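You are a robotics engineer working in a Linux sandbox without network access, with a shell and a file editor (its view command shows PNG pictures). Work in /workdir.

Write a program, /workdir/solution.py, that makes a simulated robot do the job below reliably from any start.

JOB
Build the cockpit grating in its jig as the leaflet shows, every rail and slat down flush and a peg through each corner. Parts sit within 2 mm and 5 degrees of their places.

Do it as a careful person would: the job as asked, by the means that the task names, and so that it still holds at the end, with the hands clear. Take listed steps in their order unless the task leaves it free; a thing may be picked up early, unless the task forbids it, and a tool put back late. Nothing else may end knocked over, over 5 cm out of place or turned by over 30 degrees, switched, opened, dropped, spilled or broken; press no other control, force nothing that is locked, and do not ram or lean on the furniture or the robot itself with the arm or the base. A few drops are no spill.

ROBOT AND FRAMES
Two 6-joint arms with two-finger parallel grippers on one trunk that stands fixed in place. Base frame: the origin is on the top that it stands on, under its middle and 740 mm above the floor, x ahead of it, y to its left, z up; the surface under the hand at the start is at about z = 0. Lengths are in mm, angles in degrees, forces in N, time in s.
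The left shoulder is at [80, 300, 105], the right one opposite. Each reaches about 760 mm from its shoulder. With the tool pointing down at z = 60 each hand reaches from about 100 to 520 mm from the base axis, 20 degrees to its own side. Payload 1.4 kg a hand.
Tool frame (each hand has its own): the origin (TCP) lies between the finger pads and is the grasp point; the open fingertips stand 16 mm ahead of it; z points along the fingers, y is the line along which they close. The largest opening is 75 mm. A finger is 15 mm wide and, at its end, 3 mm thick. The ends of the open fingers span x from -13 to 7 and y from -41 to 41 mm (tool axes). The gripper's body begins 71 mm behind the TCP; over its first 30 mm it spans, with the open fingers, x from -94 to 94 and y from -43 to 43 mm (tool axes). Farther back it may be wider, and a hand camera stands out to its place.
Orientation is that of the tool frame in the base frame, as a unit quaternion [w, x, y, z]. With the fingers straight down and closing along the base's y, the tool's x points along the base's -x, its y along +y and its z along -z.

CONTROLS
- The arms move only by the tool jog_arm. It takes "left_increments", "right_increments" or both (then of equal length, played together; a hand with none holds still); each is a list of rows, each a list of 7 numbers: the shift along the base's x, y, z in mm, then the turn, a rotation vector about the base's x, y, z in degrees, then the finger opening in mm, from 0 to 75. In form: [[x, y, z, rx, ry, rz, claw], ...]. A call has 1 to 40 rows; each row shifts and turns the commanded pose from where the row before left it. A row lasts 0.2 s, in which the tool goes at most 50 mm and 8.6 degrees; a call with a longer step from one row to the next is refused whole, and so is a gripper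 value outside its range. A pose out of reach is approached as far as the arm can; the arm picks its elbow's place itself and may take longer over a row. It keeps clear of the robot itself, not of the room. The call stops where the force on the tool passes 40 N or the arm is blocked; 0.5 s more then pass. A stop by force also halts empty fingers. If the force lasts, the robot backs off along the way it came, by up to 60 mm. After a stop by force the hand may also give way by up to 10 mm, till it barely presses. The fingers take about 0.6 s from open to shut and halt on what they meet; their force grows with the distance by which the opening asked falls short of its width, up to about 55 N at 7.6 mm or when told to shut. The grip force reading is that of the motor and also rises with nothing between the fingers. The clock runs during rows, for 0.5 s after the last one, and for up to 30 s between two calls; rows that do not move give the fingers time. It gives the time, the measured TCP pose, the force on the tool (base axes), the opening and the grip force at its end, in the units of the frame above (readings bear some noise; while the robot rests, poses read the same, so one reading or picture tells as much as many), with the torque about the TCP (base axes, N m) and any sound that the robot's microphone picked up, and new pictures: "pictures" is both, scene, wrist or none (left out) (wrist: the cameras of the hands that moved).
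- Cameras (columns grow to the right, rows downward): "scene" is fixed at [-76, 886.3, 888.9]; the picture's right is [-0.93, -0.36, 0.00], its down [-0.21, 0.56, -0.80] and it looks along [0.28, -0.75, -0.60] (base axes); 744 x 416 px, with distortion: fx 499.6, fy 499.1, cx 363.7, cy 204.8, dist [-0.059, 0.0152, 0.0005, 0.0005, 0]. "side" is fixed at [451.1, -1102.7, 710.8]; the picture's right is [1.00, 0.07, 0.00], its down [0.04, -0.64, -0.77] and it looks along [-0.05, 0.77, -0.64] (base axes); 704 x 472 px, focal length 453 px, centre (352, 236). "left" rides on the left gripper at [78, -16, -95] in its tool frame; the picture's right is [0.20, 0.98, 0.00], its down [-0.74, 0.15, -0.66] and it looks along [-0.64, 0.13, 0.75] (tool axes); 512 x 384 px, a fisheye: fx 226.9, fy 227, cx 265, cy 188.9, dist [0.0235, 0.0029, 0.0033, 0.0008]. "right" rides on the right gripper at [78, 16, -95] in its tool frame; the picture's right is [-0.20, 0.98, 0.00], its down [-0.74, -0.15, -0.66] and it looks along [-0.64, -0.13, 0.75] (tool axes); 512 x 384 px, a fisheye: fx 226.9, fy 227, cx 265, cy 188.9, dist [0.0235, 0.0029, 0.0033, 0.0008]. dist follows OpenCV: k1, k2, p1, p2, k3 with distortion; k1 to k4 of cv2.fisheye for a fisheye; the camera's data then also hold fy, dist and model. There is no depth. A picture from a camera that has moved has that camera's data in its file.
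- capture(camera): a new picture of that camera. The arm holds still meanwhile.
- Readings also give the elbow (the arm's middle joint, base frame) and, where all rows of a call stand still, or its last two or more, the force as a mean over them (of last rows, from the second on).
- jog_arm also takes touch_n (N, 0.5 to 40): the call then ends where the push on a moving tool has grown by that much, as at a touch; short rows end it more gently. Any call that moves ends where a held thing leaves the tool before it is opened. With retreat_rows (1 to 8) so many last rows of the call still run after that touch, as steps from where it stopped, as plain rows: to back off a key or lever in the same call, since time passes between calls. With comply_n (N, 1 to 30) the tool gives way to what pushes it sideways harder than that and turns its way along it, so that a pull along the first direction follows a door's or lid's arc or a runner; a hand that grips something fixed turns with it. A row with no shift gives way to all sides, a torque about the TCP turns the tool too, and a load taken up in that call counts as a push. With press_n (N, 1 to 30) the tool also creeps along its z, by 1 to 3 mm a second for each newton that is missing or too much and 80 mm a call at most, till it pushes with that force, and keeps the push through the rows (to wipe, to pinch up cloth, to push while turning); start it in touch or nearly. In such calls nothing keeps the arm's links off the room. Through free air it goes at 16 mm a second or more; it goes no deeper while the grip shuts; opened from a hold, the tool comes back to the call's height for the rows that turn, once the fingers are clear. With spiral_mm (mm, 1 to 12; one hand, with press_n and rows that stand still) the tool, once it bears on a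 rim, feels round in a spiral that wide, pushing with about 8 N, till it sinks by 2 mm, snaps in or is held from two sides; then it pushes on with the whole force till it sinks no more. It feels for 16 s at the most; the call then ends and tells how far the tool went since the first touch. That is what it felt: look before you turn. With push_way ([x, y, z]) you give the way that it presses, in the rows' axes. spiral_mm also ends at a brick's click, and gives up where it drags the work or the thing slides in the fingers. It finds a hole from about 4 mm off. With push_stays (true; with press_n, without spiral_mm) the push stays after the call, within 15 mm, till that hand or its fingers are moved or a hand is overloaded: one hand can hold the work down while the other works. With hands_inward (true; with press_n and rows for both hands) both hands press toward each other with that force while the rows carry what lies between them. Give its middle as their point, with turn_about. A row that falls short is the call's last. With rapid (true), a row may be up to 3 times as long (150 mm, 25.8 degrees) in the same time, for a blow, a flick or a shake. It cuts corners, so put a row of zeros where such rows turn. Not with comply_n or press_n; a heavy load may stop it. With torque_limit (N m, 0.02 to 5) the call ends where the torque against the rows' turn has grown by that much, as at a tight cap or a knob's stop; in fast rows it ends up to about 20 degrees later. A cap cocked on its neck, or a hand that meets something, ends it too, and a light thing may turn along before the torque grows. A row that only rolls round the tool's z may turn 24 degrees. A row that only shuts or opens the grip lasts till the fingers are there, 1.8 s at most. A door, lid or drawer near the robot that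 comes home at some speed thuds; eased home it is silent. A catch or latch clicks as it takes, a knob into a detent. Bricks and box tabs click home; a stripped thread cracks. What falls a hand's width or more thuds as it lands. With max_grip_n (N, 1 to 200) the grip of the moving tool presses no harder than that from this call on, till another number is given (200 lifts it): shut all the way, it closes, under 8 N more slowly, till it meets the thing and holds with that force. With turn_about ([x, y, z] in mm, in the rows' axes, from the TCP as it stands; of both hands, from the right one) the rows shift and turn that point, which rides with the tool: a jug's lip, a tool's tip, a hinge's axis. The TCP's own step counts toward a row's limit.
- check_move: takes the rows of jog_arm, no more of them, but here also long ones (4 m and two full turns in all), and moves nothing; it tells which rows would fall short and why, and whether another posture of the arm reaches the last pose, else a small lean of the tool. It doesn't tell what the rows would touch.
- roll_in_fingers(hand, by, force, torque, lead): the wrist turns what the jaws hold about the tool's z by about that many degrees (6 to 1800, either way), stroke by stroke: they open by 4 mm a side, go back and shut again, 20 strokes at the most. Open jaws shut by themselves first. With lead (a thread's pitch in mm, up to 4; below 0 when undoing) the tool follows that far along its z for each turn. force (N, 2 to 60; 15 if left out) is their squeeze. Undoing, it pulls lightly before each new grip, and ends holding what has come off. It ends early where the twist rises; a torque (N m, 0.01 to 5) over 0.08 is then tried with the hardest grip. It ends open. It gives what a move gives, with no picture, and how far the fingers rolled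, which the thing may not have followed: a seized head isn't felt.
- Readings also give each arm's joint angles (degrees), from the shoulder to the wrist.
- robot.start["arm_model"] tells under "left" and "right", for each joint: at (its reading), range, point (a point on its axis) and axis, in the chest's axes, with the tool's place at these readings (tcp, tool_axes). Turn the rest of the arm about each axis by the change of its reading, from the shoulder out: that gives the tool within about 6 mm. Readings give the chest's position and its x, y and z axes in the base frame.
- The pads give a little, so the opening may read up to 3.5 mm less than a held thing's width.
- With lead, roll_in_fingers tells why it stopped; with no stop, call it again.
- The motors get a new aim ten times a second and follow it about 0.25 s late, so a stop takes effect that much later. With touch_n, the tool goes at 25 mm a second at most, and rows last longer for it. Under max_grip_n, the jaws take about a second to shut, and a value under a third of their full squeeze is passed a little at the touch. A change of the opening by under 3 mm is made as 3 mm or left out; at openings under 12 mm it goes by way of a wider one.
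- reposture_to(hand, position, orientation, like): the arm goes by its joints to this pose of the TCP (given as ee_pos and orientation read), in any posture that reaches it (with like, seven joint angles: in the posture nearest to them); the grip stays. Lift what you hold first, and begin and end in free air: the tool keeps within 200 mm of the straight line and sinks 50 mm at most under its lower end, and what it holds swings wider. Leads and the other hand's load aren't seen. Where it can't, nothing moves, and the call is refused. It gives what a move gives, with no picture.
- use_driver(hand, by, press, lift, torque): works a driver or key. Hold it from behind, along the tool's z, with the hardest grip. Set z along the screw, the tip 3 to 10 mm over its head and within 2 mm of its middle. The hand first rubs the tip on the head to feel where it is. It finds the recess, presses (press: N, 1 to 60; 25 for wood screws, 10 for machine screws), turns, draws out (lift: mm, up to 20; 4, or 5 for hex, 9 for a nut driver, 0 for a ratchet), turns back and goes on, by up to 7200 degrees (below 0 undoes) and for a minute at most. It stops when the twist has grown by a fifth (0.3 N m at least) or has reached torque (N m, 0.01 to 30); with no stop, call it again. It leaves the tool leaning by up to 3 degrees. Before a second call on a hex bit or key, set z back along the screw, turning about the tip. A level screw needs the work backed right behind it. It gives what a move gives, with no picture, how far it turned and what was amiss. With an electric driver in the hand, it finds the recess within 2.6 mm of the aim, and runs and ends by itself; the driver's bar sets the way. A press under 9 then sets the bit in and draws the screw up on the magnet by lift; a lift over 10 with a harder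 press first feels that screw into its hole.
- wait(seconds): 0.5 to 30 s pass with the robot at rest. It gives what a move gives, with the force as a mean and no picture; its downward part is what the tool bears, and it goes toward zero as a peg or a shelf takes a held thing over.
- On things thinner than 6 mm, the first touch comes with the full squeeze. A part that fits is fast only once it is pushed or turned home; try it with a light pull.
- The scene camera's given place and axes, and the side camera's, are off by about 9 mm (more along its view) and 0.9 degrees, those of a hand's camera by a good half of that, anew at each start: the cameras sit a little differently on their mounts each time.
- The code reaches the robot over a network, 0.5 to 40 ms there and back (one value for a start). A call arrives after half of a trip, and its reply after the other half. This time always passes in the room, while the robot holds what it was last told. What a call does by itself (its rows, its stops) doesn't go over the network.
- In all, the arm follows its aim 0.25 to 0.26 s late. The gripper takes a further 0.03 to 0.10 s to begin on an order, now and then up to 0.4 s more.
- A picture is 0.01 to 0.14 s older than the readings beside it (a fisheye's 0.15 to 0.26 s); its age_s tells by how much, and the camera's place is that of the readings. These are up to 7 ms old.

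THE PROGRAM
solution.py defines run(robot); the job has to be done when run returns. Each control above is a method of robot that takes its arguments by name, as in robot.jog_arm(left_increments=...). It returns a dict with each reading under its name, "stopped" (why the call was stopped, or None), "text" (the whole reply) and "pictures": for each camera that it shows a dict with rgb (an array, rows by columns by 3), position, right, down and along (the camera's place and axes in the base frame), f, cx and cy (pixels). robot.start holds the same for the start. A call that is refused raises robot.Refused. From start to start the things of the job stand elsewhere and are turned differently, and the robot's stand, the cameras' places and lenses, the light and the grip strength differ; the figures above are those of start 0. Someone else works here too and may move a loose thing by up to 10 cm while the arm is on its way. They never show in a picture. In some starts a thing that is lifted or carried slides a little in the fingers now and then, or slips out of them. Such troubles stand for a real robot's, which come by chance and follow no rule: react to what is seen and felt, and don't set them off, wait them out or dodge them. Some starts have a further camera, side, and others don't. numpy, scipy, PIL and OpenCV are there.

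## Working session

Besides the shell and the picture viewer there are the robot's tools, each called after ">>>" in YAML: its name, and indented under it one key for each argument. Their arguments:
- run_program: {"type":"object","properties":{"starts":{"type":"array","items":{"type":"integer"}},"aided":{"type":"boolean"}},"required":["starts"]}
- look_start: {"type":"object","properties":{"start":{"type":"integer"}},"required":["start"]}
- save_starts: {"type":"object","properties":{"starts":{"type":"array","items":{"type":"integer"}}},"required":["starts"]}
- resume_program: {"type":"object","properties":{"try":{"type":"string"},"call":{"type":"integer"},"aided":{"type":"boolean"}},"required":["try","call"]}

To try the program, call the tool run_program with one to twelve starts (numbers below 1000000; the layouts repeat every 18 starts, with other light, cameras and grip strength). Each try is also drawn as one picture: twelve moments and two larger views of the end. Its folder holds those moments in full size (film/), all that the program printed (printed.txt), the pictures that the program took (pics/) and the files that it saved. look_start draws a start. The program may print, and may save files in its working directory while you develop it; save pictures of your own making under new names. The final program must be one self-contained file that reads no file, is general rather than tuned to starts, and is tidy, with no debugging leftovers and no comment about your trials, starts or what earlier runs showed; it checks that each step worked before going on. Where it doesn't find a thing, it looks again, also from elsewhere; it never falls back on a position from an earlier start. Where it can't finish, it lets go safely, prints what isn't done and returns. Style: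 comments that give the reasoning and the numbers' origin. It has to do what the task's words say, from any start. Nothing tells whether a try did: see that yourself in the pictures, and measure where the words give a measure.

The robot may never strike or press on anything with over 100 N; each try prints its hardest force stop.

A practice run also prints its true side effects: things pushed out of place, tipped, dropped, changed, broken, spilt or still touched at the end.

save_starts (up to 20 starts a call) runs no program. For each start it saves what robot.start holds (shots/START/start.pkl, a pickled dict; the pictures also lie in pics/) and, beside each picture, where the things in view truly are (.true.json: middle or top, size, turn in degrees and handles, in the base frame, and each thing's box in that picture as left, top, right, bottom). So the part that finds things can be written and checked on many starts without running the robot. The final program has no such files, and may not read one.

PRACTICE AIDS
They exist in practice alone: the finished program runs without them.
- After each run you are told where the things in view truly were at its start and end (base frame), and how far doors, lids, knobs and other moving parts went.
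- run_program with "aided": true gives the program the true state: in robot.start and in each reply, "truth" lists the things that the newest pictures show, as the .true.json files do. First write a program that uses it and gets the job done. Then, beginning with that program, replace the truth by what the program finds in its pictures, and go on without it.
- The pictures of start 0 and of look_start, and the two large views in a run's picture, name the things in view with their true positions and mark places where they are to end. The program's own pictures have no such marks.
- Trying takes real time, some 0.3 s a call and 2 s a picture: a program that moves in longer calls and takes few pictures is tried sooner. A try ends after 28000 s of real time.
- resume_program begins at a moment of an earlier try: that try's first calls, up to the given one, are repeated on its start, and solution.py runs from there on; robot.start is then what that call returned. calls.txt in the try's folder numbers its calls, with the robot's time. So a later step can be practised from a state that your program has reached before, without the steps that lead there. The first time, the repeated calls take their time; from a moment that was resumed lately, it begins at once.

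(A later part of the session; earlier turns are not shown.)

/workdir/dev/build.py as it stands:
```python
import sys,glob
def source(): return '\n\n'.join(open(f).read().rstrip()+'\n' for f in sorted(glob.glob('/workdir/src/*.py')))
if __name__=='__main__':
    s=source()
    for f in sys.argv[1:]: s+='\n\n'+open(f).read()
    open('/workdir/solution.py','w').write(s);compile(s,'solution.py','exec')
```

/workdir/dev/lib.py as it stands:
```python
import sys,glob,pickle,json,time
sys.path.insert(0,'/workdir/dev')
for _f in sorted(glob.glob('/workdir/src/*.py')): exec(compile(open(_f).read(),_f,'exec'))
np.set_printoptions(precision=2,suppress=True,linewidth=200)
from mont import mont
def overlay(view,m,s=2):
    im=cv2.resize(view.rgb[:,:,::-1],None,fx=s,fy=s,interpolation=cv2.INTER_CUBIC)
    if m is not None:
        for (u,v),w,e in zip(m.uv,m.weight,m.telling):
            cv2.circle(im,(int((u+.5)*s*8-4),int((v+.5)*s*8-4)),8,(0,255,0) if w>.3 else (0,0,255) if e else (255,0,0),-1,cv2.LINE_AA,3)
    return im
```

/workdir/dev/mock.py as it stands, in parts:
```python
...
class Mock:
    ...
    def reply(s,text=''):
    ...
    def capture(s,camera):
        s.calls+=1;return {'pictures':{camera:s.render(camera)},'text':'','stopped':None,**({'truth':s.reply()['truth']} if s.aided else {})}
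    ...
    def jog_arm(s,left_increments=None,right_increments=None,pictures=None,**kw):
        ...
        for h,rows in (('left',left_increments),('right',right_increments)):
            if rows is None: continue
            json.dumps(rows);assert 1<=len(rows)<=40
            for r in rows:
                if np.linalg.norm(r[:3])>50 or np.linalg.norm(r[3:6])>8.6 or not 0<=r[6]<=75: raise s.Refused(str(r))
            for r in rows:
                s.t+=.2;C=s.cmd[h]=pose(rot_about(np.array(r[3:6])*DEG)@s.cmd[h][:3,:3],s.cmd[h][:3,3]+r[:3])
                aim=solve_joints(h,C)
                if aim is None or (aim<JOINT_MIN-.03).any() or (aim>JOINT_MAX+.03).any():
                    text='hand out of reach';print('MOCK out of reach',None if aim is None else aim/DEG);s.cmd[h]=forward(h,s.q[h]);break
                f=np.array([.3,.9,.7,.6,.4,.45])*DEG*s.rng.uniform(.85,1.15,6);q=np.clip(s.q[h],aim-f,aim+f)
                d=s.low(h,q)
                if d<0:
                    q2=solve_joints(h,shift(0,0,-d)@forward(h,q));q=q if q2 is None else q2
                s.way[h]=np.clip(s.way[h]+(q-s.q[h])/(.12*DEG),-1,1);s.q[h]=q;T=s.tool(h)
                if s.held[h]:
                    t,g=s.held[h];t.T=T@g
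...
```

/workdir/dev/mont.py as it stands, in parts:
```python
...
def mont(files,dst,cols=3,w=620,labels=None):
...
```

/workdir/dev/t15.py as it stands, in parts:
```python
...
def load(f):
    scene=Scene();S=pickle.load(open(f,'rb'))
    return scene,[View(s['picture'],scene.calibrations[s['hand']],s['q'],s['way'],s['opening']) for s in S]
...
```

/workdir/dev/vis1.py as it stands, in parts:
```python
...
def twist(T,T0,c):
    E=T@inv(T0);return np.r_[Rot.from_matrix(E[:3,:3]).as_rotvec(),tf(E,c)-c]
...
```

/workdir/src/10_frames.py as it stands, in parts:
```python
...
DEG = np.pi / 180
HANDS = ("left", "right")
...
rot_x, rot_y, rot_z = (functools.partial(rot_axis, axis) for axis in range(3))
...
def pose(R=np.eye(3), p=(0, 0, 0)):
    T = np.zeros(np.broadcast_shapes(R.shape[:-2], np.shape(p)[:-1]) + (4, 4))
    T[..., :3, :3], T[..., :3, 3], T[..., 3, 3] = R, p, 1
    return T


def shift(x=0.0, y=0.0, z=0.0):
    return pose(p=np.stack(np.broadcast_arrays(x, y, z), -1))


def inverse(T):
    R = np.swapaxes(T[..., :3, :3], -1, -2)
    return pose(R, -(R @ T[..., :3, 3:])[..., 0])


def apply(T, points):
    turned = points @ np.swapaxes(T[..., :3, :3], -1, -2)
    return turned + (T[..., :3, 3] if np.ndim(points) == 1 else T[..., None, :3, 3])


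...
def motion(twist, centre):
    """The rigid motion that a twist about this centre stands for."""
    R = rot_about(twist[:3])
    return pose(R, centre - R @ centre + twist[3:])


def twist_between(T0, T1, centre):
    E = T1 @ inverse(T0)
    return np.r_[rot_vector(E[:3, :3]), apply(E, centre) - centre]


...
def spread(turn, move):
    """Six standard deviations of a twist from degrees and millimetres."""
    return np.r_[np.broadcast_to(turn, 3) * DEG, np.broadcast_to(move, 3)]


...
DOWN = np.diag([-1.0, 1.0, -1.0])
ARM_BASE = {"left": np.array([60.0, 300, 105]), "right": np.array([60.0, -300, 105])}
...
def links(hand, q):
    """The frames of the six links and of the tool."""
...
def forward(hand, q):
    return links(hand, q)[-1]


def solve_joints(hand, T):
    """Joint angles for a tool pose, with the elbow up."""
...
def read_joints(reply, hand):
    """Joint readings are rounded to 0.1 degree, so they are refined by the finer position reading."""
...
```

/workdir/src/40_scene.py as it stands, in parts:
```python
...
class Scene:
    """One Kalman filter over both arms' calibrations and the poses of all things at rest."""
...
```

View /workdir/dev/layouts.png

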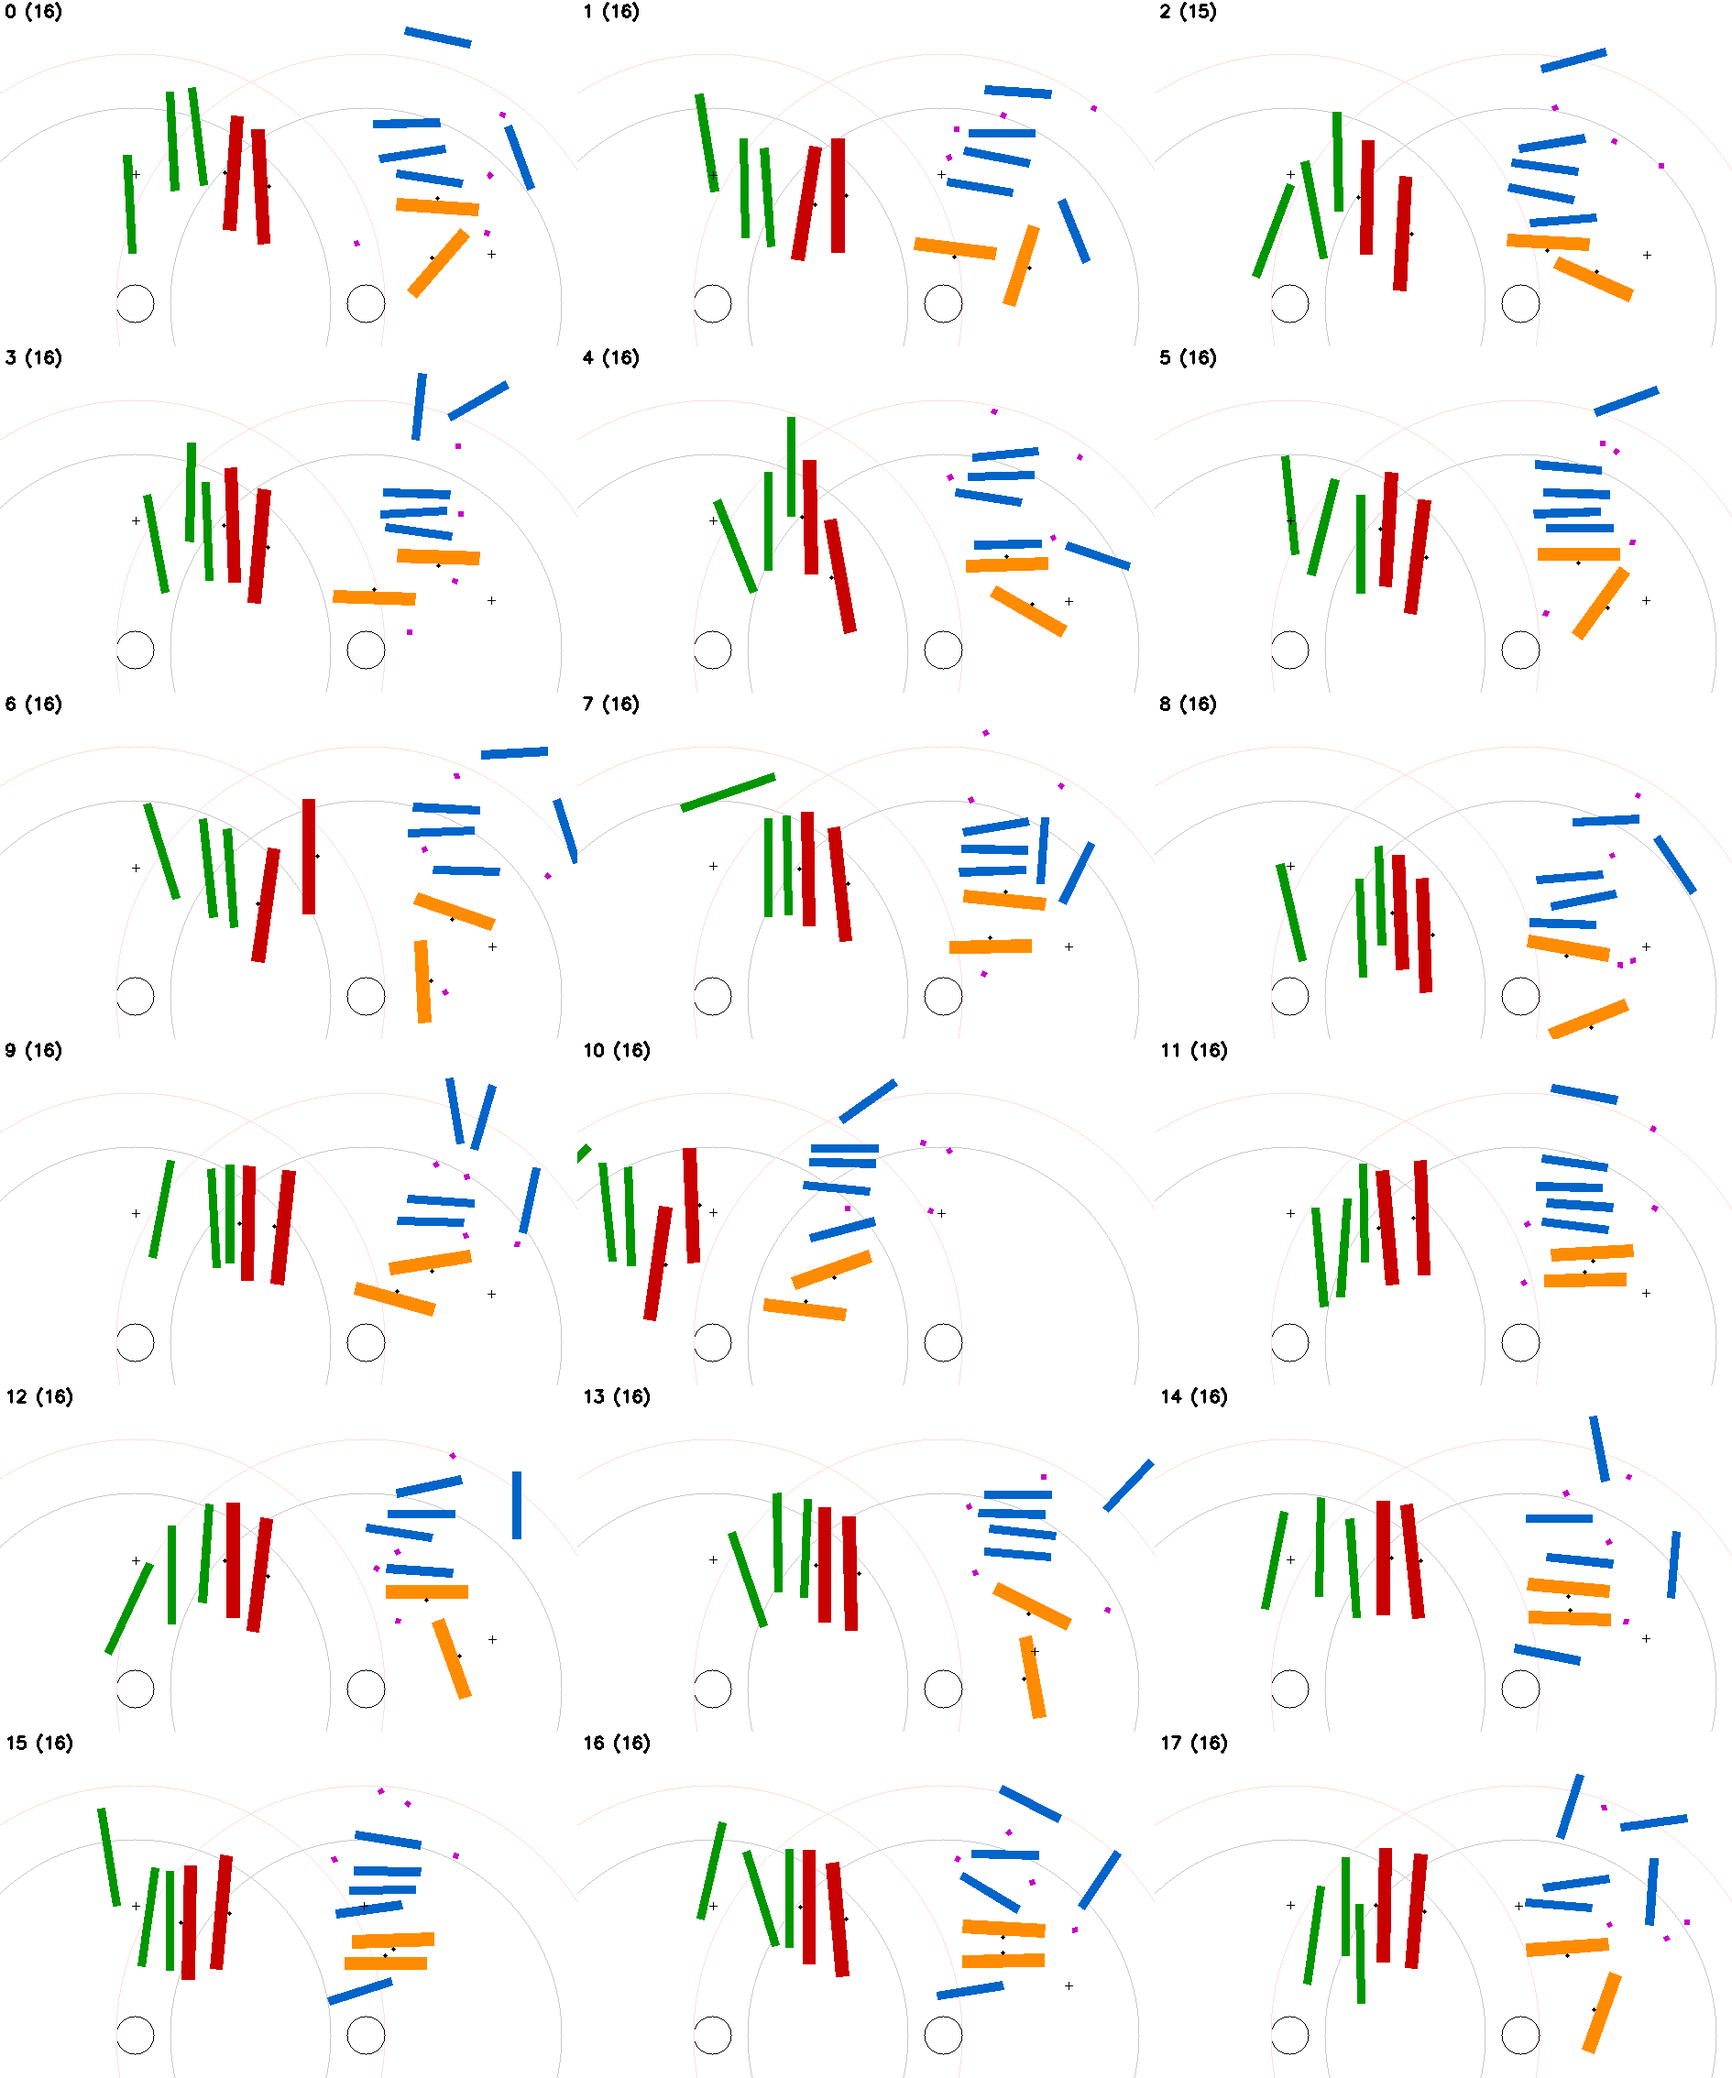

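```bash
cd /workdir; cat dev/mont.py; ls runs/016_start0 runs/016_start6; cat > /tmp/v.py <<'E'
exec(open('/workdir/dev/lib.py').read())
S=pickle.load(open('/workdir/runs/016_start6/survey.pkl','rb'))
mont([s['picture']['rgb'][:,:,::-1].copy() for s in S],'/workdir/dev/a.png',4,440)
E
python /tmp/v.py; cat dev/x9.py
```

```text
import sys,cv2,numpy as np
def mont(files,dst,cols=3,w=620,labels=None):
    ims=[]
    for i,f in enumerate(files):
        im=cv2.imread(f) if isinstance(f,str) else f
        im=cv2.resize(im,(w,int(im.shape[0]*w/im.shape[1])),interpolation=cv2.INTER_AREA if w<im.shape[1] else cv2.INTER_CUBIC)
        if labels: cv2.putText(im,str(labels[i]),(5,18),0,0.6,(0,255,255),2)
        ims.append(im)
    h=max(i.shape[0] for i in ims)
    rows=(len(ims)+cols-1)//cols
    out=np.zeros((rows*h,cols*w,3),np.uint8)
    for i,im in enumerate(ims): out[i//cols*h:i//cols*h+im.shape[0],i%cols*w:i%cols*w+w]=im
    cv2.imwrite(dst,out)
runs/016_start0:
calls.txt
film
film.png
out.txt
pics
printed.txt
solution.py
survey.pkl

runs/016_start6:
calls.txt
film
film.png
out.txt
pics
printed.txt
solution.py
survey.pkl
def drag(x,t,off,spin,N,dist,along=0):
    a=x.a
    def path():
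        c=apply(t.T,[along,0,20]);u=unit((c-ARM_BASE['right'])*[1,1,0]);n=t.T[:3,1]*np.sign(t.T[:3,1]@u)
        return c+n*off,n,np.arctan2(u[1],u[0])
    def q(p):
        for tilt in np.arange(30,75,.5):
            R=rot_z(az)@rot_y(-tilt*DEG)@rot_z(spin*DEG)@DOWN
            s=a.calibration.joints(pose(R,p-R@[4,0,18.3]),a.way)
            if s is not None: q.tilt=tilt;return s
    p,n,az=path();a.play(a.rows_along([q(p+[0,0,60]-n*40)],40));x.look((20,12,7,4,2))
    p,n,az=path();a.play(a.rows_along([q(p+[0,0,20])],15));a.settle(q(p+[0,0,20]),2);x.look((8,4,2))
    p,n,az=path()
    for z in (12,5,-2): creep(a,q(p+[0,0,z]))
    lag=a.aim-a.q;p=p-[0,0,6]
    P('before',apply(inverse(t.T)@a.tool,[4,0,18.3]),q.tilt,lag/DEG)
    def aim(p,F,k=1): return q(p)+k*lag+a.strain(q(p),p,F)
    a.play(list(np.linspace(a.aim,aim(p,[0,0,-N]),5)[1:])+[aim(p,[0,0,-N])])
    P('pressed',apply(inverse(t.T)@a.tool,[4,0,18.3]),a.reply['right_contact_force']);a.picture()
    a.play([aim(p-n*d,[0,0,-N],max(0,1-d/30)) for d in np.linspace(0,dist,int(dist/4))]+[aim(p-n*dist,[0,0,-N],0)]*2)
    tip=apply(a.tool,[4,0,18.3]);P('dragged',tip-p,a.reply.get('right_mean force'),q.tilt)
    a.picture()
    a.play(a.rows_along([q(tip+[0,0,50]+n*10)],12))
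    c=min([k for k in a.robot.capture(camera='right')['truth'] if k['name']==t.kind],key=lambda k:np.linalg.norm(k['centre']-t.centre));P('  was',t.centre,heading(t.T)/DEG,'truth',c['centre'],c['yaw'],c['tilt'],c['foot_top_z'])
    t.T=pose(rot_z(c['yaw']*DEG),(*c['centre'][:2],0));x.scene.loosen(t,spread([.1,.1,2],[2,2,.1]))
def run(robot):
    x=X(robot);x.load('015_start0/state_300.pkl');a=x.a
    lift(x,60);a.play([a.aim],0)
    a.play(a.rows_along([np.array([-40,25,-15,-50,0,0])*DEG],45,8*DEG))
    t=x.near(SLAT,753,-488);s=-np.sign(t.T[1,0])
    drag(x,t,26,90,2,70,25*s)
    drag(x,t,26,60,1,60,25*s)
    a.play(a.rows_along([np.array([-40,25,-15,-50,0,0])*DEG],45,8*DEG))
    t=x.near(SLAT,440,-700)
    drag(x,t,22,0,1,80)
```

View /workdir/start0/pics/000_side.png

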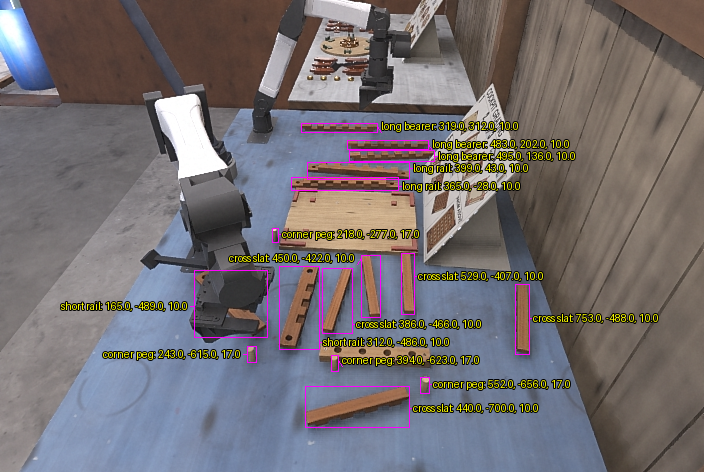

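View /workdir/dev/a.png

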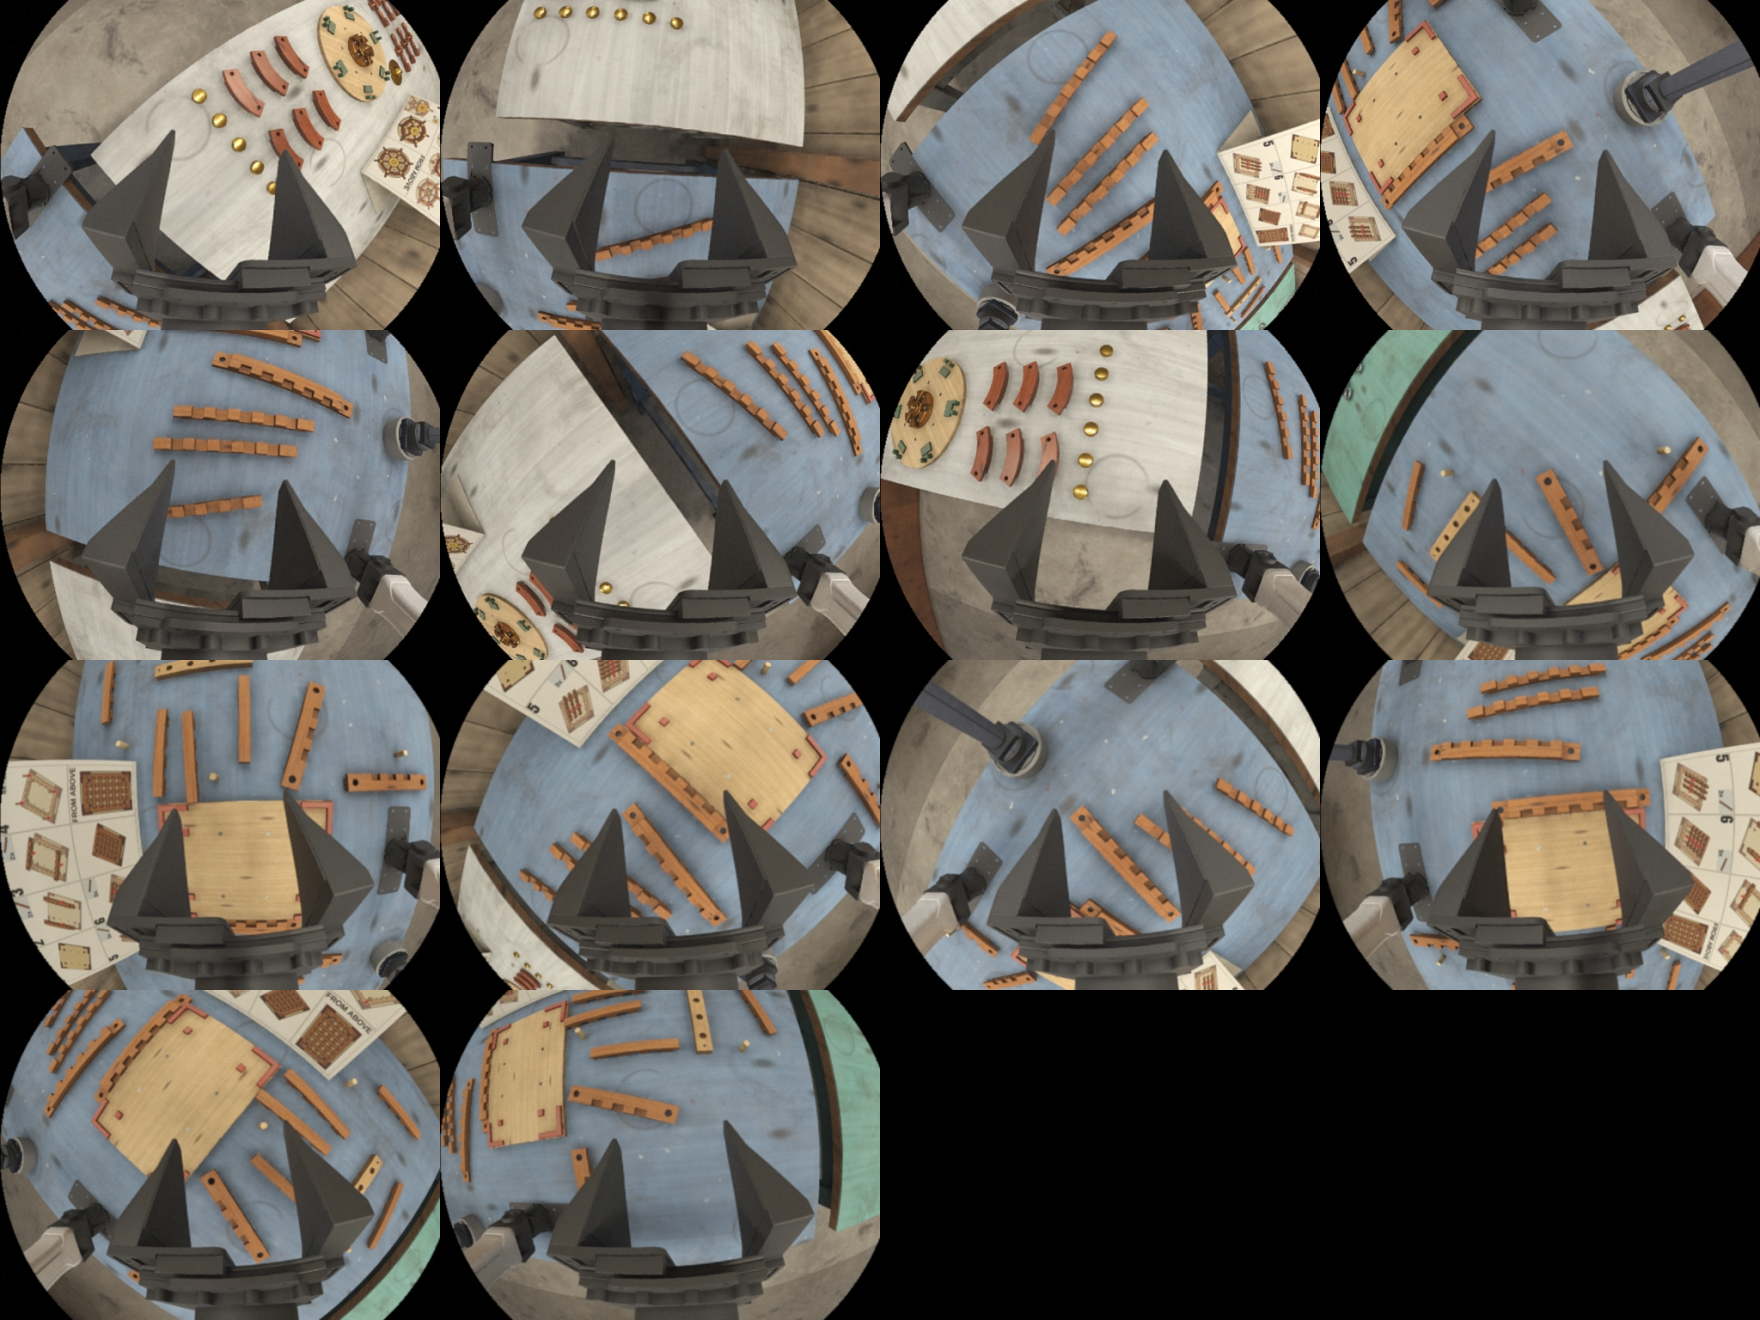

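```bash
cd /workdir; cat > src/50_arm.py <<'E'
# ---------------------------------------------------------------- driving an arm

class Arm:
    """One arm: what it was told, what it reads and what it holds.

    The joints are springs with dry friction. A joint that moves trails its `aim` by its
    friction, to which the weight of arm and load adds a `sag` that is learnt on the way.
    """
    FRICTION = np.array([0.3, 0.9, 0.7, 0.6, 0.4, 0.45]) * DEG
    PLAY = 0.12 * DEG
    STIFFNESS = np.array([80, 80, 80, 10, 10, 10]) * 1e3           # N mm a radian, measured by pressing on the jig

    def __init__(self, robot, calibration):
        self.robot, self.calibration, self.hand = robot, calibration, calibration.hand
        self.reply = robot.start
        self.q = read_joints(self.reply, self.hand)
        self.aim, self.way, self.sag = self.q.copy(), np.zeros(6), np.zeros(6)
        self.claw, self.load = self.opening, None

    @property
    def opening(self):
        return self.reply[self.hand + "_grip_width"]

    @property
    def tool(self):
        return self.calibration.tool(self.q, self.way)

    def play(self, aims, claw=None, **options):
        """Run one row for each of these commanded joint angles. False if the robot stopped short."""
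        self.claw = self.claw if claw is None else float(claw)
        for first in range(0, len(aims), 40):
            chunk = aims[first:first + 40]
            poses = forward(self.hand, np.array([self.aim, *chunk]))
            twists = [twist_between(a, b, a[:3, 3]) for a, b in zip(poses, poses[1:])]
            rows = [[*twist[3:].tolist(), *(twist[:3] / DEG).tolist(), self.claw] for twist in twists]
            self.reply = self.robot.jog_arm(**{self.hand + "_increments": rows}, **options)
            self.follow_backlash(chunk, read_joints(self.reply, self.hand))
            if self.reply["stopped"] or "out of reach" in self.reply["text"]:
                # The robot then goes on from where it is.
                self.aim = self.q.copy()
                return False
            self.aim = np.array(chunk[-1])
        return True

    def follow_backlash(self, aims, end):
        """Note the sense in which each joint moved last on its way to `end`."""
        trail = [self.q]
        for aim in aims[:-1]:
            trail.append(np.clip(trail[-1], aim - self.sag - 1.3 * self.FRICTION, aim - self.sag + 1.3 * self.FRICTION))
        for step in np.diff([*trail, end], axis=0):
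            self.way = np.clip(self.way + step / self.PLAY, -1, 1)
        self.q = end

    def paced(self, points, stride):
        """Joint angles along a polyline, one for each row, eased at both ends."""
        points = np.array([self.q, *points])
        fine = np.concatenate([np.linspace(a, b, 8, endpoint=False) for a, b in zip(points, points[1:])] + [points[-1:]])
        poses = forward(self.hand, fine)
        twists = np.array([twist_between(a, b, a[:3, 3]) for a, b in zip(poses, poses[1:])])
        # 6 degrees and 38 mm a row leave room under the limits for the lead over the friction.
        cost = np.maximum(np.linalg.norm(twists[:, 3:], axis=1) / stride, np.linalg.norm(twists[:, :3], axis=1) / (6.5 * DEG))
        along = np.r_[0, np.cumsum(cost + 1e-9)]
        pace = np.r_[0.4, np.ones(max(0, int(along[-1] - 0.5))), 0.75, 0.35]
        return np.array([np.interp(np.cumsum(pace) / pace.sum() * along[-1], along, joint) for joint in fine.T]).T

    def follow(self, points, stride=38.0, claw=None):
        """Go along a polyline of joint angles through free air, with each aim ahead by the friction."""
        aims, q, lead = [], self.q, self.aim - self.q
        for goal in self.paced(points, stride):
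            moves = np.abs(goal - q) > 0.04 * DEG
            lead = np.where(moves, self.sag + self.FRICTION * np.sign(goal - q), lead)
            q = np.where(moves, goal, q)
            aims.append(q + lead)
        start, sense = self.q, np.sign(lead - self.sag)
        if not self.play(aims, claw):
            return False
        lag = self.aim - self.q
        moved = (np.abs(self.q - start) > 0.05 * DEG) & (self.way * sense > 0)
        self.sag = np.where(moved, lag - self.FRICTION * sense, np.clip(self.sag, lag - self.FRICTION, lag + self.FRICTION))
        return True

    def strain(self, q, point, force):
        """What to add to an aim so that the hand, staying at q, pushes with this force at this point."""
        frames = links(self.hand, q)
        point = apply(frames[-1] @ inverse(self.calibration.tool(q)), point)
        return np.array([T[:3, axis] @ np.cross(point - T[:3, 3], force)
                         for T, axis in zip(frames, (2, 1, 1, 1, 0, 2))]) / self.STIFFNESS

    def picture(self):
        return self.robot.capture(camera=self.hand)["pictures"][self.hand]
E
cat > dev/y1.py <<'E'
import pickle,time
np.set_printoptions(precision=2,suppress=True,linewidth=220)
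def P(*a):
    with open('out.txt','a') as f: print(*a,file=f)
def run(robot):
    scene=Scene();arms={h:Arm(robot,scene.calibrations[h]) for h in HANDS};shots=[];log=[]
    def shot(a,pic=None): shots.append(dict(hand=a.hand,q=a.q,way=a.way,opening=a.opening,picture=pic or a.picture()))
    def go(a,pts,stride=38,claw=None,tag=''):
        q0=a.q;sag=a.sag
        if not a.follow(pts,stride,claw): P('STOP',tag,a.reply['text'][-300:])
        log.append((a.hand,tag,q0,pts[-1],a.aim,a.q,sag))
    for h,s in (('left',1),('right',-1)):
        a=arms[h];shot(a,robot.start['pictures'][h]);up=a.q.copy();up[1:4]=np.array([10,-8,-6])*DEG
        go(a,[up,np.array([80*s,-10,10,-10,0,0])*DEG])
    for h,s in (('left',1),('right',-1)):
        a=arms[h]
        for side,azs in ((1,(85,40,-5,-50)),(-1,(-45,0,45,90))):
            for k,az in enumerate(azs):
                q=np.array([az*s,10,-8,-6,36*side*s,-90*side*s])*DEG
                go(a,[q],tag='survey')
                if side==1 and k>=2:
                    a.play([a.aim],75);shot(a)
                a.play([a.aim],0);shot(a)
        go(a,[np.array([80*s,-10,10,-10,0,0])*DEG])
    pickle.dump(shots,open('survey.pkl','wb'))
    a=arms['right'];rng=np.random.default_rng(1)
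    for r,az,tilt in ((230,-40,0),(400,-30,5),(640,-50,45)):
        R=rot_z(az*DEG);T=pose(R@rot_y(-tilt*DEG)@rot_z(rng.uniform(-1,1))@DOWN,ARM_BASE['right']*[1,1,0]+R@[r,0,150])
        J=lambda T:solve_joints('right',T)
        go(a,[J(T)],tag='come')
        for z in (25,45,55): go(a,[J(shift(z=-z)@T)],10,tag='down')
        T=shift(z=-55)@T
        for k in range(5):
            N=motion(rng.normal(size=6)*spread(1,2.5),T[:3,3])@T
            for i in range(2): go(a,[J(N)],5,tag=f'small{i}')
        go(a,[J(shift(z=55)@T)],15,tag='up')
    pickle.dump(log,open('log.pkl','wb'))
E
python dev/build.py dev/y1.py; sed -i 's/if aim is None or (aim<JOINT_MIN/if np.isnan(aim).any() or (aim<JOINT_MIN/' dev/mock.py; python dev/mock.py 0; cat dev/mockrun/out.txt
```

```text
MOCK out of reach [-29.04  36.38 -39.86  -0.17  -0.52  12.43]
MOCK out of reach [-28.32  38.79 -43.36   0.23  -0.55  13.17]
STOP come hand out of reach
STOP up hand out of reachTraceback (most recent call last):
  File "/workdir/dev/mock.py", line 101, in <module>
    G['run'](m);print('mock done: calls',m.calls,'pics',m.pics,'sim s',round(m.t),'real',round(time.time()-t))
    ~~~~~~~~^^^
  File "solution.py", line 1272, in run
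    go(a,[J(T)],tag='come')
    ~~^^^^^^^^^^^^^^^^^^^^^
  File "solution.py", line 1252, in go
    if not a.follow(pts,stride,claw): P('STOP',tag,a.reply['text'][-300:])
           ~~~~~~~~^^^^^^^^^^^^^^^^^
  File "solution.py", line 1219, in follow
    for goal in self.paced(points, stride):
                ~~~~~~~~~~^^^^^^^^^^^^^^^^
  File "solution.py", line 1213, in paced
    pace = np.r_[0.4, np.ones(max(0, int(along[-1] - 0.5))), 0.75, 0.35]
                                     ~~~^^^^^^^^^^^^^^^^^
ValueError: cannot convert float NaN to integer
```

```bash
cd /workdir; sed -i 's/((230,-40,0),(400,-30,5),(640,-50,45))/((230,-40,0),(400,-30,15),(620,-50,52))/; s/R@\[r,0,150\]/R@[r,0,140]/' dev/y1.py; python dev/build.py dev/y1.py; python dev/mock.py 0; cat dev/mockrun/out.txt
```

```text
mock done: calls 105 pics 22 sim s 135 real 3cat: dev/mockrun/out.txt: No such file or directory
```

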